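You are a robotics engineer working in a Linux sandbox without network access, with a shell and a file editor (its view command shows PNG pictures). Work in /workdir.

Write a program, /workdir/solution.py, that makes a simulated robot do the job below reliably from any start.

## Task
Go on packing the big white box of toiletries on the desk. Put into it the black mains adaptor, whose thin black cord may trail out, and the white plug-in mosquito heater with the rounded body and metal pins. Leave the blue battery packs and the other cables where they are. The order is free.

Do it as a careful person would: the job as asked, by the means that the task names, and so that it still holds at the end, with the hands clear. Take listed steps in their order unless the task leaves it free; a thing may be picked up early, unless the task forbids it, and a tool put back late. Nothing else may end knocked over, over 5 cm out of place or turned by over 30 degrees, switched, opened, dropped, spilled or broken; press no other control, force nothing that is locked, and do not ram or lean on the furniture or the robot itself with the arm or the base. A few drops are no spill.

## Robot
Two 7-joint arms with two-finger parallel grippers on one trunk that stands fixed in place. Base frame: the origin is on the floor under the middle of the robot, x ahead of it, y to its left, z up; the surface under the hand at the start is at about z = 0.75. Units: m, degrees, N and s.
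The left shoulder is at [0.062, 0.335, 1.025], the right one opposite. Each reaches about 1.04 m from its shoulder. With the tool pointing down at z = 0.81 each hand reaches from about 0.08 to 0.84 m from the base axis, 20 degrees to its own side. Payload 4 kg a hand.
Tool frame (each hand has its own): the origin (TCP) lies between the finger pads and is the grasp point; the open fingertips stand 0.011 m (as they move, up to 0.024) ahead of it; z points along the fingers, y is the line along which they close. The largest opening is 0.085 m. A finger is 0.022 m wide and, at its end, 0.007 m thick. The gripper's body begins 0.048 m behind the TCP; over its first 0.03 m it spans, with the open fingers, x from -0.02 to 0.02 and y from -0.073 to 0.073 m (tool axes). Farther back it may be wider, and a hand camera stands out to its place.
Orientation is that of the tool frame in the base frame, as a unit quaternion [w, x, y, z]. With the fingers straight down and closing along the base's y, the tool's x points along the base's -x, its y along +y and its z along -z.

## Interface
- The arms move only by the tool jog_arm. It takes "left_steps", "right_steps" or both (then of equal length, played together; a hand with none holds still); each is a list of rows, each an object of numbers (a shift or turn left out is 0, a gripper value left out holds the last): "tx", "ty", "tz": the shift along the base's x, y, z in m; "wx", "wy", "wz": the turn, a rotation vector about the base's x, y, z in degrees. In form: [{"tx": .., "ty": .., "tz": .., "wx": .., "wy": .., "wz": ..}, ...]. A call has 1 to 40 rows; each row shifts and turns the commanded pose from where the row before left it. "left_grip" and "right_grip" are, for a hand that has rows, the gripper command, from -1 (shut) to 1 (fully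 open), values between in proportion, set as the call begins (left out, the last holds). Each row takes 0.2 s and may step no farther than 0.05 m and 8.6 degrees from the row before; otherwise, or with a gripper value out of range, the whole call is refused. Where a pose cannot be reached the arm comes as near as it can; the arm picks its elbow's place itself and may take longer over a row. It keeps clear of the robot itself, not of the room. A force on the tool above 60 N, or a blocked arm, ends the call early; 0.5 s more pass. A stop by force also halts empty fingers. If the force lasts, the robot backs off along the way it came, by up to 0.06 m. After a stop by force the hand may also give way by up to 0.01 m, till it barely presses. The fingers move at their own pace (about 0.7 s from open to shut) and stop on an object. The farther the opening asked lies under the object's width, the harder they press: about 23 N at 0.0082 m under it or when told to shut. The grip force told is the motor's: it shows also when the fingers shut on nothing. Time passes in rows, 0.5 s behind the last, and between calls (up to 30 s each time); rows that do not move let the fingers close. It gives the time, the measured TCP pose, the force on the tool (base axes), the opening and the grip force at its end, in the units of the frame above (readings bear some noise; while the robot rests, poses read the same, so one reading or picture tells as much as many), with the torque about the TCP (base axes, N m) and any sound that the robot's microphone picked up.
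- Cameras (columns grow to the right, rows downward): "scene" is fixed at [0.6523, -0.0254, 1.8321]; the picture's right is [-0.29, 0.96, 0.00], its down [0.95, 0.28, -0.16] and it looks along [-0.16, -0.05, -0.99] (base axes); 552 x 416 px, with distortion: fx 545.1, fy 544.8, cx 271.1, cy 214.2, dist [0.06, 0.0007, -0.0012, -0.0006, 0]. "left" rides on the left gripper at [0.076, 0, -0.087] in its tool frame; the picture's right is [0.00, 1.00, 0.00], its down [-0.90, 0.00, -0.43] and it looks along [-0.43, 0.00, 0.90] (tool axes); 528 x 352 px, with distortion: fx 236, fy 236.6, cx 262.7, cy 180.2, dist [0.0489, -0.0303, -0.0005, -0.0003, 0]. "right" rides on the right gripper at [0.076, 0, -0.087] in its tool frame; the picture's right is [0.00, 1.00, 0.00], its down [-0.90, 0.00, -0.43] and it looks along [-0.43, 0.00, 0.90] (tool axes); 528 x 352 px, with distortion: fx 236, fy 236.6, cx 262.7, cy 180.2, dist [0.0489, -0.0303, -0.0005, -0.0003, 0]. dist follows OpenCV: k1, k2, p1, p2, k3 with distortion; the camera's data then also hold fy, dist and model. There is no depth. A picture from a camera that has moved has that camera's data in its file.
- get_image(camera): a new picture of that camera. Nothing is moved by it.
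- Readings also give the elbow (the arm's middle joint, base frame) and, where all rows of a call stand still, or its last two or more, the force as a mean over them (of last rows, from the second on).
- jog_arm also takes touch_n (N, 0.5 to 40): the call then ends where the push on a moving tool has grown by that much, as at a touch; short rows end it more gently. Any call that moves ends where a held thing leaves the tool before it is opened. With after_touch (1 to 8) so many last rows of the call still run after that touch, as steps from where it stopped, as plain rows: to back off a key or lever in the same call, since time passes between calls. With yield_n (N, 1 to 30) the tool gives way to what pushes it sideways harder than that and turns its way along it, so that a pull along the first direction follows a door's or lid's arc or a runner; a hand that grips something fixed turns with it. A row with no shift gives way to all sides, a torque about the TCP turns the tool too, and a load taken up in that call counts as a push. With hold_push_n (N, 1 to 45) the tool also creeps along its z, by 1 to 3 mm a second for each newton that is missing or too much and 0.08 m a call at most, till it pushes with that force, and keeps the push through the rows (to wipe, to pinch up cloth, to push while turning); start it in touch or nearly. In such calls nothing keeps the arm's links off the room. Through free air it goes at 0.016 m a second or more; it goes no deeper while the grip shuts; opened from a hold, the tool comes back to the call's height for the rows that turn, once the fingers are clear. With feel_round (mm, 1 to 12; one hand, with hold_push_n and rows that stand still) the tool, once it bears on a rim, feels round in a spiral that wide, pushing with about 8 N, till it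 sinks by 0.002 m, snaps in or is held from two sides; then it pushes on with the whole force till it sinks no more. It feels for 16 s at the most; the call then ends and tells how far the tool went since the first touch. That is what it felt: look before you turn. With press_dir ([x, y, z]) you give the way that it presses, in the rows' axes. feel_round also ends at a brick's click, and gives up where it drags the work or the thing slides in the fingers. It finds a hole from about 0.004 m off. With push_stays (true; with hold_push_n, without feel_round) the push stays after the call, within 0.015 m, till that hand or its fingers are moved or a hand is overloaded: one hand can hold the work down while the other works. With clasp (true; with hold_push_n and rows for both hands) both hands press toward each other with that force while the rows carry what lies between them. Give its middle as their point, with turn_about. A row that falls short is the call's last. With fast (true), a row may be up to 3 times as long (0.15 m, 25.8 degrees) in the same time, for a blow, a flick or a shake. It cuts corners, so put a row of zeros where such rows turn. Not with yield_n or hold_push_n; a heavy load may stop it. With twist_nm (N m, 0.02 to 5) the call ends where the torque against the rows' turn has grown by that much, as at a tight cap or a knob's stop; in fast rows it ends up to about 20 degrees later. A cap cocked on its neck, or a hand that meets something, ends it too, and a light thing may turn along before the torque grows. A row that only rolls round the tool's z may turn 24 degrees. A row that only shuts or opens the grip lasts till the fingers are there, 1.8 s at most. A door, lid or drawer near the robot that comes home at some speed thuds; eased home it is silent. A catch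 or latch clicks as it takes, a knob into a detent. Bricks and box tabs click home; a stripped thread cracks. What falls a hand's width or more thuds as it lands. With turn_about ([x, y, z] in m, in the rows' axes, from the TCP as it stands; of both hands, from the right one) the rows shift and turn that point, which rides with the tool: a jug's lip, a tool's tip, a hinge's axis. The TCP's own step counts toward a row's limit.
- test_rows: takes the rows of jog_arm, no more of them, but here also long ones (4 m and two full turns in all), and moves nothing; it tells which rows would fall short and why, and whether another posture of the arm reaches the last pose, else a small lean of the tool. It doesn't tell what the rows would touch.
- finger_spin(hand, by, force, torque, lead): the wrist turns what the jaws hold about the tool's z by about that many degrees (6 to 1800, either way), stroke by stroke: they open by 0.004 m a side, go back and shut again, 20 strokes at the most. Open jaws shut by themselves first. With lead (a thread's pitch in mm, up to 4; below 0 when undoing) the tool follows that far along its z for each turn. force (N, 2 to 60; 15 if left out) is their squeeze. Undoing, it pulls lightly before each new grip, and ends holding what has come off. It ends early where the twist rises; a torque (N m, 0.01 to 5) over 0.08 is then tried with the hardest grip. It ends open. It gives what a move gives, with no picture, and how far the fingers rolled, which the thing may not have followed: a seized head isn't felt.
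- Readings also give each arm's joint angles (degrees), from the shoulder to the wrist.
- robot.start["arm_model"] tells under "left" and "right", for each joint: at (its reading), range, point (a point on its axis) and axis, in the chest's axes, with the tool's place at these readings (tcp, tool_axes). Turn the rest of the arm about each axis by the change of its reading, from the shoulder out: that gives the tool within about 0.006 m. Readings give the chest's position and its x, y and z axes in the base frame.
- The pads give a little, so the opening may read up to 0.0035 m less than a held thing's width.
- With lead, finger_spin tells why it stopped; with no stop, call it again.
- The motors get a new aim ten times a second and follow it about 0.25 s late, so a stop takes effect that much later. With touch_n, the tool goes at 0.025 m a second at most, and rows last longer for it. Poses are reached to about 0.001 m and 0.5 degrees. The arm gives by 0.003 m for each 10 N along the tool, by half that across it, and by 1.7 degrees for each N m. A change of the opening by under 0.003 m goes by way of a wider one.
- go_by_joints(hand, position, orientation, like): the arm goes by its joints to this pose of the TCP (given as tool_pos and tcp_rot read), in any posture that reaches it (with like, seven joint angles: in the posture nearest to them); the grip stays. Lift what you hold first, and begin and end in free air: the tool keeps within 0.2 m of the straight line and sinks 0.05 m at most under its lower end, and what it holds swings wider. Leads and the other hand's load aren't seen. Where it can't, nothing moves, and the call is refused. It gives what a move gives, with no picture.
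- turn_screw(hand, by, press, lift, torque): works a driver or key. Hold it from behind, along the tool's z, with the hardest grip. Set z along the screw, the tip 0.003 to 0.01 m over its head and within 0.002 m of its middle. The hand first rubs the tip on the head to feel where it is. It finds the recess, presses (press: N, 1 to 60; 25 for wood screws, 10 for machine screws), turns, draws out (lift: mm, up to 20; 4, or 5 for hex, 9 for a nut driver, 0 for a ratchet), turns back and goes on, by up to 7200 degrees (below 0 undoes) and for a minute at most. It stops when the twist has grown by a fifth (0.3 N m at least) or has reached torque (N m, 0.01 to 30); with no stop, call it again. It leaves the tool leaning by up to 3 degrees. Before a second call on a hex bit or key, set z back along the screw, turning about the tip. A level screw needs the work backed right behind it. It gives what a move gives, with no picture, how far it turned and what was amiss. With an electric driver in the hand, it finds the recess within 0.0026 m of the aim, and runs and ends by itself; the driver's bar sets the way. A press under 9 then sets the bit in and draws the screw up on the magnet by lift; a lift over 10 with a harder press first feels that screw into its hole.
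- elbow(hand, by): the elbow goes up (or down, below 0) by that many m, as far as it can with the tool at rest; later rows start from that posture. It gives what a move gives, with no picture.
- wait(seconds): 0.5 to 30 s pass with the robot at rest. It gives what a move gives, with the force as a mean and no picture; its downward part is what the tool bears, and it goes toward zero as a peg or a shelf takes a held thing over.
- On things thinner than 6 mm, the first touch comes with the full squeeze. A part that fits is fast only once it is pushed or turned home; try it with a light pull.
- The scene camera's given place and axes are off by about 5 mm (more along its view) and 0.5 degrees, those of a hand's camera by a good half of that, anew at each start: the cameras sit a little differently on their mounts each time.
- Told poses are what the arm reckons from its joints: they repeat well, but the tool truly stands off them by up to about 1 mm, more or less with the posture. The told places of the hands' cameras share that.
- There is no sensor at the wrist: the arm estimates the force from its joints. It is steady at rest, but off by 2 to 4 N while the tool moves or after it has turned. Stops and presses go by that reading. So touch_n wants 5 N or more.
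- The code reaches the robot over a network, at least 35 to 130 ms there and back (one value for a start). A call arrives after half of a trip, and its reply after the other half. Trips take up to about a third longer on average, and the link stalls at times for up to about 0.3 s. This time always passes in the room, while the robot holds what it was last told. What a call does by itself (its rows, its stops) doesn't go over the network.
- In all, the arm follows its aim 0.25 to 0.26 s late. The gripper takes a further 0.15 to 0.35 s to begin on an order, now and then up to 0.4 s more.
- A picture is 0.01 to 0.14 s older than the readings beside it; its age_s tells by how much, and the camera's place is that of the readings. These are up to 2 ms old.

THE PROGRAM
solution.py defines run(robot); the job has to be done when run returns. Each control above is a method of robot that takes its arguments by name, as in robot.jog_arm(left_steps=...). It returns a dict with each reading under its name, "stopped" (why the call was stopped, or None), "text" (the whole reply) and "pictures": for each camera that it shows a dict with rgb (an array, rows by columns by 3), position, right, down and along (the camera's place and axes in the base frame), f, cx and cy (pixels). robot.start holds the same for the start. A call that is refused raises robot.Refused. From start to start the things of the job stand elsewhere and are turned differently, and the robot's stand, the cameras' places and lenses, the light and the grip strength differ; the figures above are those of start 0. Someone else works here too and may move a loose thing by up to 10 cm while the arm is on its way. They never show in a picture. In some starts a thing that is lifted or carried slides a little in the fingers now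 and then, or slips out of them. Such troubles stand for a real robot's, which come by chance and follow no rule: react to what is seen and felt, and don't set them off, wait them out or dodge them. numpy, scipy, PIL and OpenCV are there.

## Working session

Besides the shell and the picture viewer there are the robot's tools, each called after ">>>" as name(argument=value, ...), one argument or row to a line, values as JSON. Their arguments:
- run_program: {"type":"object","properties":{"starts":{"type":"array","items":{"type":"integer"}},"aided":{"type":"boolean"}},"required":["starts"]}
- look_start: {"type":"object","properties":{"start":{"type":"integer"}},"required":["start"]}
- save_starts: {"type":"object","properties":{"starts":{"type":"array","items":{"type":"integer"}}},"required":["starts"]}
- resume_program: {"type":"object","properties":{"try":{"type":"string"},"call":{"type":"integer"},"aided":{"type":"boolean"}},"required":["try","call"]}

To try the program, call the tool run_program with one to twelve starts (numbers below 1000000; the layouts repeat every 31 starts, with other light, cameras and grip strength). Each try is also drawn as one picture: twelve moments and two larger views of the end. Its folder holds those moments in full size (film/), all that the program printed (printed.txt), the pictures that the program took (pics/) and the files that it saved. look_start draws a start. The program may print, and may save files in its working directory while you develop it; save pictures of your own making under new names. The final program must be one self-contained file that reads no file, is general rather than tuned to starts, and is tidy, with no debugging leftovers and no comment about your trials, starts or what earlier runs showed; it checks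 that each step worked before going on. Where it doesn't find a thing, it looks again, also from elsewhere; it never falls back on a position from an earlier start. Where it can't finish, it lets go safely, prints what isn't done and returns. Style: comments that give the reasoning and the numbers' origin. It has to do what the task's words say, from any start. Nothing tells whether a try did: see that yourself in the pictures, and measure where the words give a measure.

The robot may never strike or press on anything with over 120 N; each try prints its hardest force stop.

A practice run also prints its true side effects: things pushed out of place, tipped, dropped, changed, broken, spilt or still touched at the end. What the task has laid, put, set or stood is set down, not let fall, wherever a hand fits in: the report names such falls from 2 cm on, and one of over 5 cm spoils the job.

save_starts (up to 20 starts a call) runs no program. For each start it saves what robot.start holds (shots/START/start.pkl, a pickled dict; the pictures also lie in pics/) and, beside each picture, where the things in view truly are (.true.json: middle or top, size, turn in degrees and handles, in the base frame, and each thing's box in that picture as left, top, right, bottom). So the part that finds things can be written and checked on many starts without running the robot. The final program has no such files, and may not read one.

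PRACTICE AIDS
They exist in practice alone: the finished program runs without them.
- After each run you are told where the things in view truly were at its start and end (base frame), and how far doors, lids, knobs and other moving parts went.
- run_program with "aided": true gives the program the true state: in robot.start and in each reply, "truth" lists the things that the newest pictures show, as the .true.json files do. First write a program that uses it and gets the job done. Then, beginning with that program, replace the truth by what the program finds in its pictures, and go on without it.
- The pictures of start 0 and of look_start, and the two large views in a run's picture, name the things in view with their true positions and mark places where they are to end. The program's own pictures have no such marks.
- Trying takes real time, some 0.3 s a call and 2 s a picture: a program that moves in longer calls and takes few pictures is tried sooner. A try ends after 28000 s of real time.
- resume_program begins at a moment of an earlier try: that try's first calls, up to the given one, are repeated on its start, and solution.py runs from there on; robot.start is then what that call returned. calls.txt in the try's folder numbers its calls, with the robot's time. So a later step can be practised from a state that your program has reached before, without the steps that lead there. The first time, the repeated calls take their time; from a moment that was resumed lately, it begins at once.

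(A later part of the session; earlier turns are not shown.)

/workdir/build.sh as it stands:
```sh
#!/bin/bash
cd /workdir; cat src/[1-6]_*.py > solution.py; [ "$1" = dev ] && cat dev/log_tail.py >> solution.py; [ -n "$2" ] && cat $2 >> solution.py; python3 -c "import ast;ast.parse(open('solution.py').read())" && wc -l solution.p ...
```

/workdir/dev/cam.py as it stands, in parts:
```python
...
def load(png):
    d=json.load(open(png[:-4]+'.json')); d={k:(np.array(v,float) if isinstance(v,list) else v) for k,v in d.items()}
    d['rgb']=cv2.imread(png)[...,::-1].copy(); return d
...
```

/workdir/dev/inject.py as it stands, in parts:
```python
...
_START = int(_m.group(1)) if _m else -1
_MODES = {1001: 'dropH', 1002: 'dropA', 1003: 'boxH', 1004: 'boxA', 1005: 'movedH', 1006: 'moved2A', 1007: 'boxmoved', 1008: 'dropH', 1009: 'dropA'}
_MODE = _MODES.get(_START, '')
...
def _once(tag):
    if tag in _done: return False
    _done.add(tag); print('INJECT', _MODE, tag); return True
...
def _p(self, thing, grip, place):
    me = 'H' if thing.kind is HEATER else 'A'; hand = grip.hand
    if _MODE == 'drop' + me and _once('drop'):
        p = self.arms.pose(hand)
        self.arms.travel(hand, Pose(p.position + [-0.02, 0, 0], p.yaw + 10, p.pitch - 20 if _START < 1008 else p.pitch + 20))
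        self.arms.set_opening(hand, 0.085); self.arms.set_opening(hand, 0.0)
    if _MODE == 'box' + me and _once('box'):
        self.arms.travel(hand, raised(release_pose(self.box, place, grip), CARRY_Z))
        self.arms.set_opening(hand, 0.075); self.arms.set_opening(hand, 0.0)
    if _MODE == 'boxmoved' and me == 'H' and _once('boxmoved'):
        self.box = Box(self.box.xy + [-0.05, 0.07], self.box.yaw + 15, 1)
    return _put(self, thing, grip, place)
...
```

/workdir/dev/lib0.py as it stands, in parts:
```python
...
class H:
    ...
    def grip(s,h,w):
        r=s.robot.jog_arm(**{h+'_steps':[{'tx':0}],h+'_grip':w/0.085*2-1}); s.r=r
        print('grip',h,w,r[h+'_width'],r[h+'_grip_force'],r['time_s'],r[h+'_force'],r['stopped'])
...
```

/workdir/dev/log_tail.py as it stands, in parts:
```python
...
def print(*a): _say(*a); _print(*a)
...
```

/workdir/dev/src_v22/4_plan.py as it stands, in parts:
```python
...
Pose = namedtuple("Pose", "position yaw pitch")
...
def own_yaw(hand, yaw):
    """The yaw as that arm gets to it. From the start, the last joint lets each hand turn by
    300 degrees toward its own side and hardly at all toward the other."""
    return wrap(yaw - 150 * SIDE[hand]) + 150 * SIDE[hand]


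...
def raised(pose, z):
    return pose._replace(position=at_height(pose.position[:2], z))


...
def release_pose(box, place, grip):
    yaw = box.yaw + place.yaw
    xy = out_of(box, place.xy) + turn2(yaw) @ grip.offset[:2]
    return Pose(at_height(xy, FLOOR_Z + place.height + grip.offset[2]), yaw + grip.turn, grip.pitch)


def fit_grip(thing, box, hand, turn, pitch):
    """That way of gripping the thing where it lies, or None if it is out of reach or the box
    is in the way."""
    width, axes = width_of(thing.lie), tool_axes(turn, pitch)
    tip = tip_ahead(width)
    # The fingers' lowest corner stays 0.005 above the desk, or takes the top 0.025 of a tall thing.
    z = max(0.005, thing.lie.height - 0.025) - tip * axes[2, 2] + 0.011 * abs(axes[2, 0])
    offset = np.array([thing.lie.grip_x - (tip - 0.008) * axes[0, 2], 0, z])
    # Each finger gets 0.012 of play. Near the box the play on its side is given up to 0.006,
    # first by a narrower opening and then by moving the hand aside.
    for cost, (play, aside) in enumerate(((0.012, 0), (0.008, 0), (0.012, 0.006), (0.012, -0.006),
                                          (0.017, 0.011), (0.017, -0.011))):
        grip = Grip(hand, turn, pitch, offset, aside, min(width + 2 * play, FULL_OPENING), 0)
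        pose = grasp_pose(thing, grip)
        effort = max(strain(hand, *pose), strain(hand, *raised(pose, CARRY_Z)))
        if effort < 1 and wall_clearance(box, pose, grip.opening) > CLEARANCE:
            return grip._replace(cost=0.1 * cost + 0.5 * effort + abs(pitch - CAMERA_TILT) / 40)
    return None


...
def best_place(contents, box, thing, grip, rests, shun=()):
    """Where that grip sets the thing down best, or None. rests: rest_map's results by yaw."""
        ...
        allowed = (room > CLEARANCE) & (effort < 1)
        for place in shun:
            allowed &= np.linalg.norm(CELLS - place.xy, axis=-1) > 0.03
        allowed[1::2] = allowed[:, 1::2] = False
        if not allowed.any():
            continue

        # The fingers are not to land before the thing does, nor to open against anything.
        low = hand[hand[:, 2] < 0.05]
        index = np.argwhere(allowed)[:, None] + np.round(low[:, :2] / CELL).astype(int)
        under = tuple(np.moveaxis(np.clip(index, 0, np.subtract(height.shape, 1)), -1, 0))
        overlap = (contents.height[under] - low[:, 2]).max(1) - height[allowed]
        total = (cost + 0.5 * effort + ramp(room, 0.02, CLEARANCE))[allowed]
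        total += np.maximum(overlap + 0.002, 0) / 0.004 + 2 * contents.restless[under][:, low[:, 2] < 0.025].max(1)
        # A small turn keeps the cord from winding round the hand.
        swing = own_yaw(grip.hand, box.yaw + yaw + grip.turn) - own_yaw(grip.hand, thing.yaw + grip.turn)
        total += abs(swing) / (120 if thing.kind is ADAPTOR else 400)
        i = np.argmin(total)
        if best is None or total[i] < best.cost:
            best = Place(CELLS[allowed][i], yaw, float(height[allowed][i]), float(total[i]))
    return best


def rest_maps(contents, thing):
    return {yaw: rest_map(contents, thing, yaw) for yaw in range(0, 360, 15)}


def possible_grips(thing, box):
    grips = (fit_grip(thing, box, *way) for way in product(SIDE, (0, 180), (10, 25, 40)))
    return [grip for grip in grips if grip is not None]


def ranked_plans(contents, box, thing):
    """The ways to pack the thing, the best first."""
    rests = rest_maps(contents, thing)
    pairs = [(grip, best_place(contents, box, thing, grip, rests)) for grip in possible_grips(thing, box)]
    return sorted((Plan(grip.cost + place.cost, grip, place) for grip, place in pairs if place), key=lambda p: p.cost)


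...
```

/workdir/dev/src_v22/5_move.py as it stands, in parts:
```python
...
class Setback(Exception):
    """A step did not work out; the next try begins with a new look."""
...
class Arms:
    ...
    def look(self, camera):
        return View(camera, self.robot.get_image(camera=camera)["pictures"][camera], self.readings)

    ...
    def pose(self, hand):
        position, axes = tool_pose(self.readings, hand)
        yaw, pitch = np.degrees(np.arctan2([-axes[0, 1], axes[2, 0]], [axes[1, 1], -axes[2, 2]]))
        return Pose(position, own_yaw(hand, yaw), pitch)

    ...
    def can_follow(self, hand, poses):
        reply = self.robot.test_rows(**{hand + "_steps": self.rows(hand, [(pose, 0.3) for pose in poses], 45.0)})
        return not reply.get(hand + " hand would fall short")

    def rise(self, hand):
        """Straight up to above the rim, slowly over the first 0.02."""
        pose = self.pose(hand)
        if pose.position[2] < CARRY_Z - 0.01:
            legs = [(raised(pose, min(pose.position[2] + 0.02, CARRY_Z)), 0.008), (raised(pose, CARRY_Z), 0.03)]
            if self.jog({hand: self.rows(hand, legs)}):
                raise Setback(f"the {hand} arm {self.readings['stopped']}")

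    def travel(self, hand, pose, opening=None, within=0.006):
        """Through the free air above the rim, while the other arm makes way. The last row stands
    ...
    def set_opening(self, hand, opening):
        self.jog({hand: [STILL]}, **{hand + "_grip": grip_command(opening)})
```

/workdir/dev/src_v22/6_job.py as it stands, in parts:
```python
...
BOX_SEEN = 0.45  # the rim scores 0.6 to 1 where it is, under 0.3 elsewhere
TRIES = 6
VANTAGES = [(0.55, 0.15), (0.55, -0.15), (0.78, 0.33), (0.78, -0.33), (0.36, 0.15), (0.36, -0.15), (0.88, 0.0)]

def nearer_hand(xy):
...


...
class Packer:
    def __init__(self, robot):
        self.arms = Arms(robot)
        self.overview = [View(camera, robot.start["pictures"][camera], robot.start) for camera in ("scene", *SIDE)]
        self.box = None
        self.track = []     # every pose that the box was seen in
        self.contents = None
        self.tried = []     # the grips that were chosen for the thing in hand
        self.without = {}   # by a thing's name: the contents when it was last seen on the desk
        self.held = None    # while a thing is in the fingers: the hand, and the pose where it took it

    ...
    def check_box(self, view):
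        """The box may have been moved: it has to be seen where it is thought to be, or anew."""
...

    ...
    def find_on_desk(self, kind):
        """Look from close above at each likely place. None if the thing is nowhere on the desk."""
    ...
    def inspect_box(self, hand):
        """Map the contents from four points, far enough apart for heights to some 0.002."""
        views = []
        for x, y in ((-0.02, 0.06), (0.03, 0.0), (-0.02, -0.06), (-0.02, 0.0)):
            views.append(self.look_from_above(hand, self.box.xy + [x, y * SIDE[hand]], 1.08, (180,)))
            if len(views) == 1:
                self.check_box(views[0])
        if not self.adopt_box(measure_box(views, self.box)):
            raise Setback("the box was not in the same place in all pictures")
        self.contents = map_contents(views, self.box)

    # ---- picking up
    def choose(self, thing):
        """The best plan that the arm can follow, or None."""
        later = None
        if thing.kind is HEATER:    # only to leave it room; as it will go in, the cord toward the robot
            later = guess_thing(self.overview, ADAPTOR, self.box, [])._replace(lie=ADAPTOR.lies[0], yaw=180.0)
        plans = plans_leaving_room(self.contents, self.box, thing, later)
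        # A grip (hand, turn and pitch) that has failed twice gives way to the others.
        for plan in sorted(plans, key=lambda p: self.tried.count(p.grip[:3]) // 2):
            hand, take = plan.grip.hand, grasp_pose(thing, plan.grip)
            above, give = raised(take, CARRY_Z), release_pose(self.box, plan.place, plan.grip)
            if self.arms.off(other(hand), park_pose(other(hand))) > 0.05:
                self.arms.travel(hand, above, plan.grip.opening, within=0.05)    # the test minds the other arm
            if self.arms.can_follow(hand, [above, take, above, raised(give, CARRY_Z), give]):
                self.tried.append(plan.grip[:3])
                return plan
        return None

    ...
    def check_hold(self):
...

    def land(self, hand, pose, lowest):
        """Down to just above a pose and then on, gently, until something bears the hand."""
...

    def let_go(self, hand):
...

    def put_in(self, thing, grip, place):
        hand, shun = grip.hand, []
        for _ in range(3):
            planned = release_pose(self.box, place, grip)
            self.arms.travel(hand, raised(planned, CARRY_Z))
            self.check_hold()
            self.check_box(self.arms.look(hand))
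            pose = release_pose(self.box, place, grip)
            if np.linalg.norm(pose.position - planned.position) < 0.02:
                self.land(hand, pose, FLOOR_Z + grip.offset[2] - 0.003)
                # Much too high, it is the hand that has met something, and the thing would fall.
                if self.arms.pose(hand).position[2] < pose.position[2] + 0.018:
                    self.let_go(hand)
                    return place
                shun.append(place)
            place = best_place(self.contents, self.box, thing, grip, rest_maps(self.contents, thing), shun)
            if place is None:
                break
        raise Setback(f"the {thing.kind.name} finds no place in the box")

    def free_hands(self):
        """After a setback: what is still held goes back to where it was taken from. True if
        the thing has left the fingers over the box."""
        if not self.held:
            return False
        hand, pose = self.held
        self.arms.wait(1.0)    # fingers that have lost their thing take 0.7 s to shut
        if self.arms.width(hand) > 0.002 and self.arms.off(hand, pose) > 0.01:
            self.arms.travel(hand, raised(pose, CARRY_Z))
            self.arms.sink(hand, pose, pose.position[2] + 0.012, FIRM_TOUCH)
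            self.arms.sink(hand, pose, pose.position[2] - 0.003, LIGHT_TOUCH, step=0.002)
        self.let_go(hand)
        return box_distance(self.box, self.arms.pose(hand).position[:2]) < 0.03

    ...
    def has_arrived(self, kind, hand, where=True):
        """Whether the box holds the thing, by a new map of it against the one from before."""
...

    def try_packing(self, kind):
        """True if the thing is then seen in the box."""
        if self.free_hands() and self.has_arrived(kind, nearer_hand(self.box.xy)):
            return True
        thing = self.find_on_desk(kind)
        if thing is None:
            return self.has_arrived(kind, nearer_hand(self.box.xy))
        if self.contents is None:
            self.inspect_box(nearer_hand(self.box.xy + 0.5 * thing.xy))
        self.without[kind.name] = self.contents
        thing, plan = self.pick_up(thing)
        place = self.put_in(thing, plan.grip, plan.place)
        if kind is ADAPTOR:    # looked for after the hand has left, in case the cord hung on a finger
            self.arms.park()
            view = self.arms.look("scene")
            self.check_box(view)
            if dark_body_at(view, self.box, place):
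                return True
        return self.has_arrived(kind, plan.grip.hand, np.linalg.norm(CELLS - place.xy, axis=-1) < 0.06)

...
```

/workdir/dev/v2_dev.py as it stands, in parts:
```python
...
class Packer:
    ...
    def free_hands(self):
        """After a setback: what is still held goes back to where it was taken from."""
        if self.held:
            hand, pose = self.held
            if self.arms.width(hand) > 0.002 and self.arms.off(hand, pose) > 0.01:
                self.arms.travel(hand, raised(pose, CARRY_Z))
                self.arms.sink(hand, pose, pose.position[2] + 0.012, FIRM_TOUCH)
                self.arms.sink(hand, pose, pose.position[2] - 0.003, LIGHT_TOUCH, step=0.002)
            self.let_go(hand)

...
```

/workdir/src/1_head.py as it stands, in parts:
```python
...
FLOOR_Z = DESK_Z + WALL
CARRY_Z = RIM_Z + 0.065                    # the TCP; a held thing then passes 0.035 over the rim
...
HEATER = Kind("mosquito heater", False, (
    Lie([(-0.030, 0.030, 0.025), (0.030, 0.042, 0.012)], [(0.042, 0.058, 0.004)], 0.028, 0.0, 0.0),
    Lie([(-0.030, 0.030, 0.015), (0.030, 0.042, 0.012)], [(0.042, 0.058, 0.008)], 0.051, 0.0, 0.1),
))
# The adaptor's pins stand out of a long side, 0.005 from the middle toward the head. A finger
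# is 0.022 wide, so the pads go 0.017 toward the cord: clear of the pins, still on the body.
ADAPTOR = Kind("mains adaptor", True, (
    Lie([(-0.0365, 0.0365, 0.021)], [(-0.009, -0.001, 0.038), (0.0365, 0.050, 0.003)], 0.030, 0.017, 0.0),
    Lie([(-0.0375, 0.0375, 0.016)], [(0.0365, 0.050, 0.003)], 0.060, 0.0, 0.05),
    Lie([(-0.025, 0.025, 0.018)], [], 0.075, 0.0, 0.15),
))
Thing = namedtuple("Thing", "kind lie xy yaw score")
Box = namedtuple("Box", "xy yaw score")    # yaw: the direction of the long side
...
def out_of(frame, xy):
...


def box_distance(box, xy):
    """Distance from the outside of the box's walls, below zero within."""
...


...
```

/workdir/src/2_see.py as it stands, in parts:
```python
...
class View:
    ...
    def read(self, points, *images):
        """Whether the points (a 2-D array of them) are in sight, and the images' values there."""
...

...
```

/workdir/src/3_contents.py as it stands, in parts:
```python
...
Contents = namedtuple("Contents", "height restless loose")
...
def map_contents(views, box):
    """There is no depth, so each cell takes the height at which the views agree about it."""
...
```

View /workdir/dev/a.png

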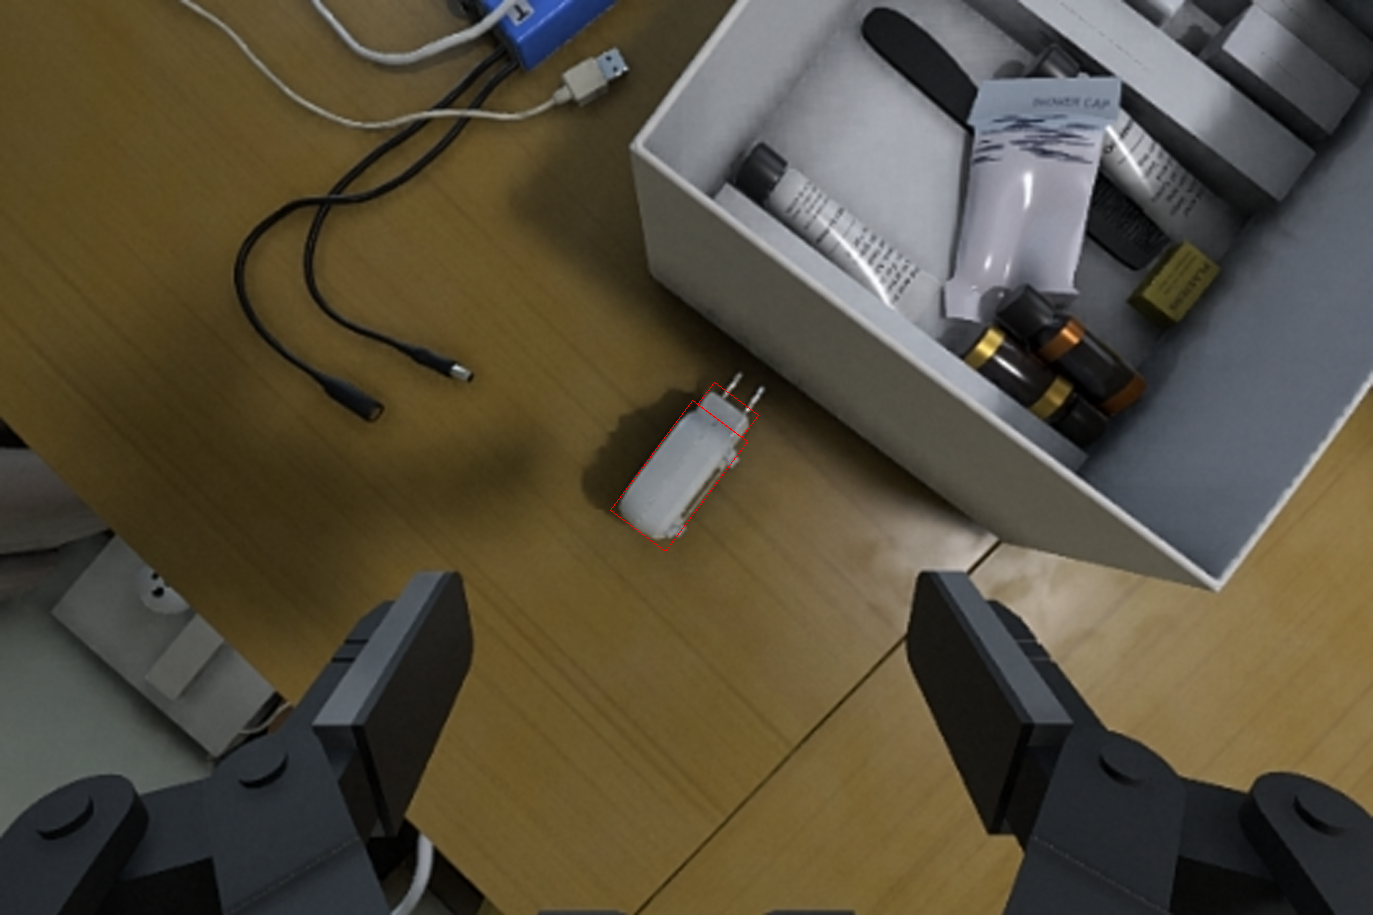

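```bash
cd /workdir && python3 - <<'E'
def sub(path, old, new):
    s=open(path).read(); assert s.count(old)==1, (path, old, s.count(old)); open(path,'w').write(s.replace(old,new))
sub('src/1_head.py','''# The adaptor's pins stand out of a long side, 0.005 from the middle toward the head. A finger
# is 0.022 wide, so the pads go 0.017 toward the cord: clear of the pins, still on the body.''','''# The adaptor's pins stand out of a long side, 0.005 from the middle toward the head. A finger
# is 0.022 wide and leans, so the pads go 0.021 toward the cord: at least 0.006 clear of the
# pins, and still on the body.''')
sub('src/1_head.py','0.030, 0.017, 0.0),','0.030, 0.021, 0.0),')
sub('src/4_plan.py','(tip - 0.008) * axes[0, 2]','(tip - 0.011) * axes[0, 2]')
sub('src/4_plan.py','''        total += np.maximum(overlap + 0.002, 0) / 0.004 + 2 * contents.restless[under][:, low[:, 2] < 0.025].max(1)
''','''        total += np.maximum(overlap + 0.002, 0) / 0.004 + 2 * (contents.restless[under] * (low[:, 2] < 0.025)).max(1)
''')
sub('src/4_plan.py','''        low = hand[hand[:, 2] < 0.05]
''','''        low = hand[hand[:, 2] < hand[:, 2].min() + 0.045]
''')
J='src/6_job.py'
sub(J,'''        self.contents = None
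        self.tried''','''        self.contents, self.mapped_at = None, -np.inf
        self.tried''')
sub(J,'''        self.contents = map_contents(views, self.box)
''','''        self.contents, self.mapped_at = map_contents(views, self.box), self.arms.readings["time_s"]
''')
sub(J,'''        """The best plan that the arm can follow, or None."""
        later = None
''','''        """The best plan that the arm can follow, or None."""
        if not possible_grips(thing, self.box):
            return None
        if self.arms.readings["time_s"] - self.mapped_at > FRESH:
            self.inspect_box(nearer_hand(self.box.xy + 0.5 * thing.xy))
        self.without[thing.kind.name] = self.contents
        later = None
''')
sub(J,'''TRIES = 6
''','''FRESH = 20.0     # seconds for which a map of the contents holds; the soft pouch in the box shifts
TRIES = 6
''')
sub(J,'''        """After a setback: what is still held goes back to where it was taken from. True if
        the thing has left the fingers over the box."""
        if not self.held:
            return False
''','''        """After a setback: what is still held goes back to where it was taken from."""
        if not self.held:
            return
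''')
sub(J,'''        self.let_go(hand)
        return box_distance(self.box, self.arms.pose(hand).position[:2]) < 0.03
''','''        self.let_go(hand)
''')
sub(J,'''        if self.free_hands() and self.has_arrived(kind, nearer_hand(self.box.xy)):
            return True
        thing = self.find_on_desk(kind)
        if thing is None:
            return self.has_arrived(kind, nearer_hand(self.box.xy))
        if self.contents is None:
            self.inspect_box(nearer_hand(self.box.xy + 0.5 * thing.xy))
        self.without[kind.name] = self.contents
''','''        self.free_hands()
        thing = self.find_on_desk(kind)
        if thing is None:    # it may have slipped out over the box
            return self.has_arrived(kind, nearer_hand(self.box.xy))
''')
sub(J,'''        for _ in range(3):
            planned = release_pose(self.box, place, grip)
            self.arms.travel(hand, raised(planned, CARRY_Z))
            self.check_hold()
''','''        for _ in range(3):
            planned = release_pose(self.box, place, grip)
            self.arms.travel(hand, raised(planned, CARRY_Z), within=0.015)
            self.check_hold()
''')
E
sed -n '/def put_in/,/def free_hands/p' src/6_job.py
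```

```text
    def put_in(self, thing, grip, place):
        hand, shun = grip.hand, []
        for _ in range(3):
            planned = release_pose(self.box, place, grip)
            self.arms.travel(hand, raised(planned, CARRY_Z), within=0.015)
            self.check_hold()
            self.check_box(self.arms.look(hand))
            pose = release_pose(self.box, place, grip)
            if np.linalg.norm(pose.position - planned.position) < 0.02:
                self.land(hand, pose, FLOOR_Z + grip.offset[2] - 0.003)
                # Much too high, it is the hand that has met something, and the thing would fall.
                if self.arms.pose(hand).position[2] < pose.position[2] + 0.018:
                    self.let_go(hand)
                    return place
                shun.append(place)
            place = best_place(self.contents, self.box, thing, grip, rest_maps(self.contents, thing), shun)
            if place is None:
                break
        raise Setback(f"the {thing.kind.name} finds no place in the box")

    def free_hands(self):
```

```bash
cd /workdir && python3 - <<'E'
s=open('src/6_job.py').read()
a=s.index('    def put_in'); b=s.index('    def free_hands')
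s=s[:a]+'''    def put_in(self, thing, grip, place):
        """Set the held thing down at that place, or else at the next best. Gives the place."""
        hand, shun = grip.hand, []
        for _ in range(4):
            planned = release_pose(self.box, place, grip)
            if self.arms.can_follow(hand, [raised(planned, CARRY_Z), planned]):
                self.arms.travel(hand, raised(planned, CARRY_Z))
                self.check_hold()
                self.check_box(self.arms.look(hand))
                pose = release_pose(self.box, place, grip)
                if np.linalg.norm(pose.position - planned.position) > 0.02:    # the box has moved
                    continue
                self.land(hand, pose, FLOOR_Z + grip.offset[2] - 0.003)
                # Much too high, it is the hand that has met something, and the thing would fall.
                if self.arms.pose(hand).position[2] < pose.position[2] + 0.018:
                    self.let_go(hand)
                    return place
                self.arms.rise(hand)
            shun.append(place)
            place = best_place(self.contents, self.box, thing, grip, rest_maps(self.contents, thing), shun)
            if place is None:
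                break
        raise Setback(f"the {thing.kind.name} finds no place in the box")

'''+s[b:]
open('src/6_job.py','w').write(s)
E
cat > dev/fuzz.py <<'E'
import sys,pickle,glob,time
exec(''.join(open(f).read() for f in sorted(glob.glob('/workdir/src/[1-6]_*.py'))))
rng=np.random.default_rng(int(sys.argv[1])); cv2.setNumThreads(1)
runs=sorted(glob.glob('runs/01[012]_*'))
stat={}
t0=time.time()
while time.time()-t0<240:
    E=pickle.load(open(rng.choice(runs)+'/events.pkl','rb'))
    c=Contents(**[e[2] for e in E if e[0]=='map_contents'][0]); box=Box(**[e[2] for e in E if e[0]=='measure_box'][0])
    kind=(HEATER,ADAPTOR)[rng.integers(2)]; li=rng.integers(len(kind.lies)) if rng.random()<0.5 else 0
    xy=np.array([0.53,0.15 if kind is HEATER else -0.14])+rng.uniform(-0.15,0.15,2)
    t=Thing(kind,kind.lies[li],xy,rng.uniform(-180,180),0.8)
    outline=np.array([(x,y*h) for x0,x1,h in t.lie.body+t.lie.extras for x in (x0,x1) for y in(-1,1)])
    if box_distance(box,out_of(t,outline)).min()<0.002: continue
    g=possible_grips(t,box); P=ranked_plans(c,box,t) if g else []
    d=float(box_distance(box,xy))
    key=(kind.name,int(li),'nogrip' if not g else 'noplace' if not P else 'ok')
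    stat.setdefault(key,[]).append(round(P[0].cost,1) if P else round(d,3))
for k in sorted(stat): v=stat[k]; print(k,len(v),np.percentile(v,[0,50,90,100]).round(3))
E
python3 dev/fuzz.py 1 & python3 dev/fuzz.py 2 > dev/f2.txt; wait; cat dev/f2.txt
```

```text
('mains adaptor', 0, 'nogrip') 5 [0.04  0.052 0.063 0.064]
('mains adaptor', 0, 'ok') 139 [0.5 1.9 2.8 8.8]
('mains adaptor', 1, 'ok') 46 [0.5  1.4  2.45 4.4 ]
('mains adaptor', 2, 'nogrip') 2 [0.033 0.04  0.046 0.048]
('mains adaptor', 2, 'ok') 37 [0.6  1.1  2.18 2.9 ]
('mosquito heater', 0, 'nogrip') 6 [0.033 0.048 0.063 0.07 ]
('mosquito heater', 0, 'ok') 138 [ 0.2  1.3  3.2 18.4]
('mosquito heater', 1, 'nogrip') 3 [0.035 0.057 0.06  0.061]
('mosquito heater', 1, 'ok') 51 [0.1 0.9 1.4 3.4]
('mains adaptor', 0, 'nogrip') 6 [0.041 0.054 0.064 0.066]
('mains adaptor', 0, 'ok') 127 [ 0.4  2.   2.8 11.2]
('mains adaptor', 1, 'ok') 30 [0.7  1.5  2.31 2.9 ]
('mains adaptor', 2, 'nogrip') 1 [0.032 0.032 0.032 0.032]
('mains adaptor', 2, 'ok') 37 [0.5  1.2  1.88 2.9 ]
('mosquito heater', 0, 'nogrip') 4 [0.037 0.04  0.049 0.053]
('mosquito heater', 0, 'ok') 172 [0.2 1.4 2.8 6.4]
('mosquito heater', 1, 'nogrip') 4 [0.023 0.04  0.049 0.049]
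('mosquito heater', 1, 'ok') 59 [0.1  1.   1.84 3.  ]
```

```bash
cd /workdir && python3 - <<'E'
s=open('dev/inject.py').read()
s=s.replace("_MODES = {1001: 'dropH', 1002: 'dropA', 1003: 'boxH', 1004: 'boxA', 1005: 'movedH', 1006: 'moved2A', 1007: 'boxmoved', 1008: 'dropH', 1009: 'dropA'}",
"_MODES = {1001: 'dropH', 1008: 'dropH', 1011: 'boxH', 1012: 'boxA', 1013: 'boxH', 1014: 'boxA', 1015: 'halfH', 1016: 'halfA', 1017: 'halfH', 1018: 'halfA'}")
s=s.replace("    if _MODE == 'box' + me","""    if _MODE == 'half' + me and _once('half'):
        p, q = self.arms.pose(hand), raised(release_pose(self.box, place, grip), CARRY_Z)
        for f in np.linspace(0, 1, 30):
            if box_distance(self.box, (p.position + f * (q.position - p.position))[:2]) < (0.025 if _START < 1017 else 0.01): break
        self.arms.travel(hand, Pose(p.position + f * (q.position - p.position), p.yaw + f * (own_yaw(hand, q.yaw) - p.yaw), p.pitch))
        self.arms.set_opening(hand, 0.075); self.arms.set_opening(hand, 0.0)
    if _MODE == 'box' + me""")
open('dev/inject.py','w').write(s)
E
./build.sh dev dev/inject.py; python3 -c "print([n%31 for n in range(1011,1019)])"
```

```text
1247 solution.py
[19, 20, 21, 22, 23, 24, 25, 26]
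```

>>> run_program(
  starts=[1001,1002,1008,1011,1012,1013,1014,1015,1016,1017,1018,428],
)

```text
start 1001: the program ran to its end; ended at 150 s after 86 calls; force stops 0; side effects: none; picture: runs/023_start1001/film.png
truly, at the start (base frame, m): black mains adaptor middle [0.514, -0.194, 0.765], turned -92.0 degrees; big white box middle [0.74, -0.095, 0.812], turned 97.0 degrees; white plug-in mosquito heater middle [0.53, 0.108, 0.764], turned -90.0 degrees; black cord of the mains adaptor middle [0.424, -0.197, 0.756]; barrel plug of the mains adaptor middle [0.512, -0.403, 0.754], turned -169.0 degrees; cap of the toner bottle middle [0.631, -0.021, 0.765], turned -83.0 degrees; white carton of cotton buds middle [0.679, -0.204, 0.765], turned 97.0 degrees
truly, at the end (base frame, m): black mains adaptor middle [0.809, -0.164, 0.787], turned -72.0 degrees; big white box middle [0.74, -0.095, 0.812], turned 97.0 degrees; white plug-in mosquito heater middle [0.775, -0.003, 0.784], turned -143.0 degrees; barrel plug of the mains adaptor middle [0.624, -0.191, 0.815], turned 77.0 degrees
INJECT dropH drop
Setback with the mosquito heater: it slipped out of the fingers.
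The mosquito heater lies in the box.
The mains adaptor lies in the box.
rest True after 3 s dark [np.True_]

start 1002: the program ran to its end; ended at 128 s after 67 calls; force stops 0; side effects: none; picture: runs/023_start1002/film.png
truly, at the start (base frame, m): black mains adaptor middle [0.514, -0.144, 0.765], turned -92.0 degrees; big white box middle [0.724, 0.034, 0.812], turned -85.0 degrees; white plug-in mosquito heater middle [0.53, 0.158, 0.764], turned -90.0 degrees; black cord of the mains adaptor middle [0.424, -0.147, 0.756]; white carton of cotton pads middle [0.642, 0.161, 0.762], turned -85.0 degrees; barrel plug of the mains adaptor middle [0.512, -0.353, 0.754], turned -169.0 degrees
truly, at the end (base frame, m): black mains adaptor middle [0.737, 0.119, 0.794], turned 3.0 degrees; big white box middle [0.724, 0.034, 0.812], turned -85.0 degrees; white plug-in mosquito heater middle [0.727, -0.037, 0.774], turned 89.0 degrees; red switch of the socket block middle [0.33, 0.705, 0.778], turned to -12.0 degrees (shut -12.0, open 12.0)
truly, parts that move: red switch of the socket block turns from -12 (shut) to 12 (open) degrees: -12 at the start, -12 to -12 on the way, -12 at the end
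The mosquito heater lies in the box.
The mains adaptor lies in the box.
rest True after 3 s dark [np.True_]

start 1008: the program ran to its end; ended at 148 s after 90 calls; force stops 0; side effects: none; picture: runs/023_start1008/film.png
truly, at the start (base frame, m): black mains adaptor middle [0.514, -0.194, 0.765], turned -92.0 degrees; big white box middle [0.731, -0.042, 0.812], turned -90.0 degrees; white plug-in mosquito heater middle [0.53, 0.108, 0.764], turned -90.0 degrees; black cord of the mains adaptor middle [0.424, -0.197, 0.756]; barrel plug of the mains adaptor middle [0.512, -0.403, 0.754], turned -169.0 degrees; cap of the body lotion tube middle [0.635, -0.127, 0.767], turned -89.0 degrees; white tube of body lotion middle [0.688, -0.126, 0.76], turned -89.0 degrees; black comb middle [0.711, -0.093, 0.781], turned -74.0 degrees
truly, at the end (base frame, m): black mains adaptor middle [0.77, 0.038, 0.794], turned -4.0 degrees; big white box middle [0.731, -0.042, 0.812], turned -90.0 degrees; white plug-in mosquito heater middle [0.75, -0.127, 0.789], turned 32.0 degrees; red switch of the socket block middle [0.33, 0.655, 0.778], turned to -12.0 degrees (shut -12.0, open 12.0)
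truly, parts that move: red switch of the socket block turns from -12 (shut) to 12 (open) degrees: -12 at the start, -12 to -12 on the way, -12 at the end
INJECT dropH drop
Setback with the mosquito heater: it slipped out of the fingers.
The mosquito heater lies in the box.
The mains adaptor lies in the box.
rest True after 3 s dark [np.True_]

start 1011: the program ran to its end; ended at 259 s after 146 calls; force stops 0; side effects: heater was dropped, not set down; white plug-in mosquito heater was let fall 14 cm into its place; picture: runs/023_start1011/film.png
truly, at the start (base frame, m): black mains adaptor middle [0.514, -0.194, 0.765], turned -92.0 degrees; big white box middle [0.715, -0.004, 0.812], turned -90.0 degrees; white plug-in mosquito heater middle [0.53, 0.108, 0.764], turned -90.0 degrees; white carton of cotton pads middle [0.645, 0.13, 0.762], turned -90.0 degrees; black cord of the mains adaptor middle [0.424, -0.197, 0.756]; white usb charger middle [0.704, 0.094, 0.766], turned -1.0 degrees; cap of the shampoo tube middle [0.7, 0.03, 0.767], turned -89.0 degrees; flat white carton of floss middle [0.71, 0.13, 0.758], turned -90.0 degrees; cap of the body lotion tube middle [0.618, -0.088, 0.767], turned -90.0 degrees; slim white toothbrush carton middle [0.717, 0.062, 0.762], turned -90.0 degrees; barrel plug of the mains adaptor middle [0.512, -0.403, 0.754], turned -169.0 degrees; black comb middle [0.705, 0.007, 0.755], turned -92.0 degrees; white tube of body lotion middle [0.671, -0.087, 0.76], turned -90.0 degrees; white tube of shampoo middle [0.758, 0.03, 0.76], turned -89.0 degrees; pale pouch with a shower cap middle [0.75, -0.021, 0.777]
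truly, at the end (base frame, m): black mains adaptor middle [0.725, -0.041, 0.77], turned -111.0 degrees; big white box middle [0.676, -0.002, 0.812], turned -87.0 degrees; white plug-in mosquito heater middle [0.64, -0.034, 0.767], turned -82.0 degrees
INJECT boxH box
Setback with the mosquito heater: it slipped out of the fingers.
Setback with the mosquito heater: the right arm does not get to its pose.
Setback with the mosquito heater: the right arm does not get to its pose.
Setback with the mosquito heater: the right arm does not get to its pose.
The mosquito heater lies in the box.
The mains adaptor lies in the box.
rest True after 3 s dark [np.True_]

start 1012: the program ran to its end; ended at 167 s after 102 calls; force stops 0; side effects: adaptor was dropped, not set down; black mains adaptor was let fall 13 cm into its place; picture: runs/023_start1012/film.png
truly, at the start (base frame, m): black mains adaptor middle [0.564, -0.194, 0.765], turned -92.0 degrees; big white box middle [0.772, -0.012, 0.812], turned -93.0 degrees; white plug-in mosquito heater middle [0.58, 0.108, 0.764], turned -90.0 degrees; black cord of the mains adaptor middle [0.474, -0.197, 0.756]; cap of the body lotion tube middle [0.671, -0.091, 0.767], turned -92.0 degrees; barrel plug of the mains adaptor middle [0.562, -0.403, 0.754], turned -169.0 degrees
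truly, at the end (base frame, m): black mains adaptor middle [0.724, 0.041, 0.787], turned -96.0 degrees; big white box middle [0.772, -0.012, 0.812], turned -93.0 degrees; white plug-in mosquito heater middle [0.745, -0.037, 0.768], turned -90.0 degrees; red switch of the socket block middle [0.38, 0.655, 0.778], turned to -12.0 degrees (shut -12.0, open 12.0)
truly, parts that move: red switch of the socket block turns from -12 (shut) to 12 (open) degrees: -12 at the start, -12 to -12 on the way, -12 at the end
The mosquito heater lies in the box.
INJECT boxA box
Setback with the mains adaptor: it slipped out of the fingers.
The mains adaptor lies in the box.
rest True after 25 s dark []

start 1013: the program ran to its end; ended at 172 s after 112 calls; force stops 0; side effects: heater was dropped, not set down; white plug-in mosquito heater was let fall 13 cm into its place; picture: runs/023_start1013/film.png
truly, at the start (base frame, m): black mains adaptor middle [0.514, -0.144, 0.765], turned -92.0 degrees; big white box middle [0.706, -0.042, 0.812], turned 91.0 degrees; white plug-in mosquito heater middle [0.53, 0.158, 0.764], turned -90.0 degrees; black cord of the mains adaptor middle [0.424, -0.147, 0.756]; white carton of cotton buds middle [0.633, -0.143, 0.765], turned 91.0 degrees; barrel plug of the mains adaptor middle [0.512, -0.353, 0.754], turned -169.0 degrees; white carton of thread middle [0.641, -0.177, 0.762], turned 91.0 degrees; small yellow pack of plasters middle [0.608, -0.041, 0.759], turned 89.0 degrees
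truly, at the end (base frame, m): black mains adaptor middle [0.751, -0.102, 0.792], turned 1.0 degrees; big white box middle [0.706, -0.042, 0.812], turned 91.0 degrees; white plug-in mosquito heater middle [0.64, -0.087, 0.781], turned 92.0 degrees
INJECT boxH box
Setback with the mosquito heater: it slipped out of the fingers.
Setback with the mosquito heater: the right arm does not get to its pose.
Setback with the mosquito heater: the right arm does not get to its pose.
Setback with the mosquito heater: the right arm does not get to its pose.
Setback with the mosquito heater: the right arm does not get to its pose.
Setback with the mosquito heater: the right arm does not get to its pose.
The mains adaptor lies in the box.
rest True after 35 s dark [np.True_]
Not done: the mosquito heater is not known to be in the box.

start 1014: the program ran to its end; ended at 153 s after 86 calls; force stops 0; side effects: adaptor was dropped, not set down; black mains adaptor was let fall 12 cm into its place; picture: runs/023_start1014/film.png
truly, at the start (base frame, m): black mains adaptor middle [0.514, -0.144, 0.765], turned -92.0 degrees; big white box middle [0.737, 0.014, 0.812], turned 92.0 degrees; white plug-in mosquito heater middle [0.53, 0.158, 0.764], turned -90.0 degrees; black cord of the mains adaptor middle [0.424, -0.147, 0.756]; barrel plug of the mains adaptor middle [0.512, -0.353, 0.754], turned -169.0 degrees; white carton of thread middle [0.675, -0.122, 0.762], turned 92.0 degrees; white carton of cotton buds middle [0.666, -0.09, 0.765], turned 93.0 degrees
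truly, at the end (base frame, m): black mains adaptor middle [0.777, 0.108, 0.787], turned -92.0 degrees; big white box middle [0.737, 0.014, 0.812], turned 92.0 degrees; white plug-in mosquito heater middle [0.708, 0.102, 0.788], turned -19.0 degrees; red switch of the socket block middle [0.33, 0.705, 0.778], turned to -12.0 degrees (shut -12.0, open 12.0)
truly, parts that move: red switch of the socket block turns from -12 (shut) to 12 (open) degrees: -12 at the start, -12 to -12 on the way, -12 at the end
The mosquito heater lies in the box.
INJECT boxA box
Setback with the mains adaptor: it slipped out of the fingers.
The mains adaptor lies in the box.
rest True after 3 s dark []

start 1015: the program ran to its end; ended at 167 s after 100 calls; force stops 0; side effects: none; picture: runs/023_start1015/film.png
truly, at the start (base frame, m): black mains adaptor middle [0.514, -0.144, 0.765], turned -92.0 degrees; big white box middle [0.723, -0.031, 0.812], turned -84.0 degrees; white plug-in mosquito heater middle [0.53, 0.158, 0.764], turned -90.0 degrees; black cord of the mains adaptor middle [0.424, -0.147, 0.756]; barrel plug of the mains adaptor middle [0.512, -0.353, 0.754], turned -169.0 degrees
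truly, at the end (base frame, m): black mains adaptor middle [0.784, -0.133, 0.79], turned -84.0 degrees; big white box middle [0.723, -0.031, 0.812], turned -84.0 degrees; white plug-in mosquito heater middle [0.722, 0.08, 0.793], turned -64.0 degrees
INJECT halfH half
Setback with the mosquito heater: it slipped out of the fingers.
The mosquito heater lies in the box.
The mains adaptor lies in the box.
rest True after 19 s dark [np.True_]

start 1016: the program ran to its end; ended at 133 s after 82 calls; force stops 0; side effects: none; picture: runs/023_start1016/film.png
truly, at the start (base frame, m): black mains adaptor middle [0.514, -0.144, 0.765], turned -92.0 degrees; big white box middle [0.712, -0.047, 0.812], turned 84.0 degrees; white plug-in mosquito heater middle [0.53, 0.158, 0.764], turned -90.0 degrees; black cord of the mains adaptor middle [0.424, -0.147, 0.756]
truly, at the end (base frame, m): black mains adaptor middle [0.7, -0.126, 0.794], turned -96.0 degrees; big white box middle [0.712, -0.047, 0.812], turned 84.0 degrees; white plug-in mosquito heater middle [0.76, -0.093, 0.777], turned 84.0 degrees; barrel plug of the mains adaptor middle [0.48, -0.25, 0.754], turned 159.0 degrees; red switch of the socket block middle [0.33, 0.705, 0.778], turned to -12.0 degrees (shut -12.0, open 12.0)
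truly, parts that move: red switch of the socket block turns from -12 (shut) to 12 (open) degrees: -12 at the start, -12 to -12 on the way, -12 at the end
The mosquito heater lies in the box.
INJECT halfA half
Setback with the mains adaptor: it slipped out of the fingers.
The mains adaptor lies in the box.
rest True after 3 s dark [np.True_]

start 1017: the program ran to its end; ended at 142 s after 84 calls; force stops 0; side effects: none; picture: runs/023_start1017/film.png
truly, at the start (base frame, m): black mains adaptor middle [0.514, -0.094, 0.765], turned -92.0 degrees; big white box middle [0.707, 0.138, 0.812], turned 84.0 degrees; white plug-in mosquito heater middle [0.53, 0.208, 0.764], turned -90.0 degrees; black cord of the mains adaptor middle [0.424, -0.097, 0.756]; barrel plug of the mains adaptor middle [0.512, -0.303, 0.754], turned -169.0 degrees; white carton of thread middle [0.627, 0.011, 0.762], turned 84.0 degrees; white carton of cotton buds middle [0.623, 0.046, 0.765], turned 84.0 degrees
truly, at the end (base frame, m): black mains adaptor middle [0.761, 0.081, 0.787], turned -21.0 degrees; big white box middle [0.707, 0.138, 0.812], turned 84.0 degrees; white plug-in mosquito heater middle [0.743, 0.18, 0.778], turned -146.0 degrees
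INJECT halfH half
Setback with the mosquito heater: it slipped out of the fingers.
The mosquito heater lies in the box.
The mains adaptor lies in the box.
rest True after 3 s dark [np.True_]

start 1018: the program ran to its end; ended at 156 s after 86 calls; force stops 0; side effects: adaptor was dropped, not set down; black mains adaptor was let fall 13 cm into its place; picture: runs/023_start1018/film.png
truly, at the start (base frame, m): black mains adaptor middle [0.514, -0.144, 0.765], turned -92.0 degrees; big white box middle [0.748, 0.0, 0.812], turned 96.0 degrees; white plug-in mosquito heater middle [0.53, 0.158, 0.764], turned -90.0 degrees; cap of the toner bottle middle [0.64, 0.061, 0.766], turned -92.0 degrees; black cord of the mains adaptor middle [0.424, -0.147, 0.756]; brown bottle of toner middle [0.673, 0.06, 0.766], turned -92.0 degrees; brown bottle of hair oil middle [0.669, 0.036, 0.765], turned 88.0 degrees; small yellow pack of plasters middle [0.651, -0.008, 0.759], turned 95.0 degrees; cap of the hair oil bottle middle [0.701, 0.035, 0.765], turned 88.0 degrees
truly, at the end (base frame, m): black mains adaptor middle [0.716, -0.123, 0.793], turned 121.0 degrees; big white box middle [0.748, 0.0, 0.812], turned 96.0 degrees; white plug-in mosquito heater middle [0.707, -0.017, 0.774], turned 82.0 degrees
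The mosquito heater lies in the box.
INJECT halfA half
Setback with the mains adaptor: it slipped out of the fingers.
The mains adaptor lies in the box.
rest True after 3 s dark []

start 428: the program ran to its end; ended at 156 s after 92 calls; force stops 0; side effects: cream a was pushed out of place; near jack was pushed out of place; near plug was pushed out of place; brush carton was pushed out of place; cap pouch was pushed out of place; picture: runs/023_start428/film.png
truly, at the start (base frame, m): black mains adaptor middle [0.514, -0.094, 0.765], turned -92.0 degrees; big white box middle [0.707, 0.138, 0.812], turned 84.0 degrees; white plug-in mosquito heater middle [0.53, 0.208, 0.764], turned -90.0 degrees; black cord of the mains adaptor middle [0.424, -0.097, 0.756]
truly, at the end (base frame, m): black mains adaptor middle [0.719, 0.187, 0.798], turned -125.0 degrees; big white box middle [0.707, 0.138, 0.812], turned 84.0 degrees; white plug-in mosquito heater middle [0.701, 0.186, 0.768], turned -125.0 degrees; black cord of the mains adaptor middle [0.626, 0.196, 0.824]
The mosquito heater lies in the box.
Setback with the mains adaptor: the left arm does not get to its pose.
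Setback with the mains adaptor: the left arm does not get to its pose.
The mains adaptor lies in the box.
rest True after 6 s dark [np.True_]
```

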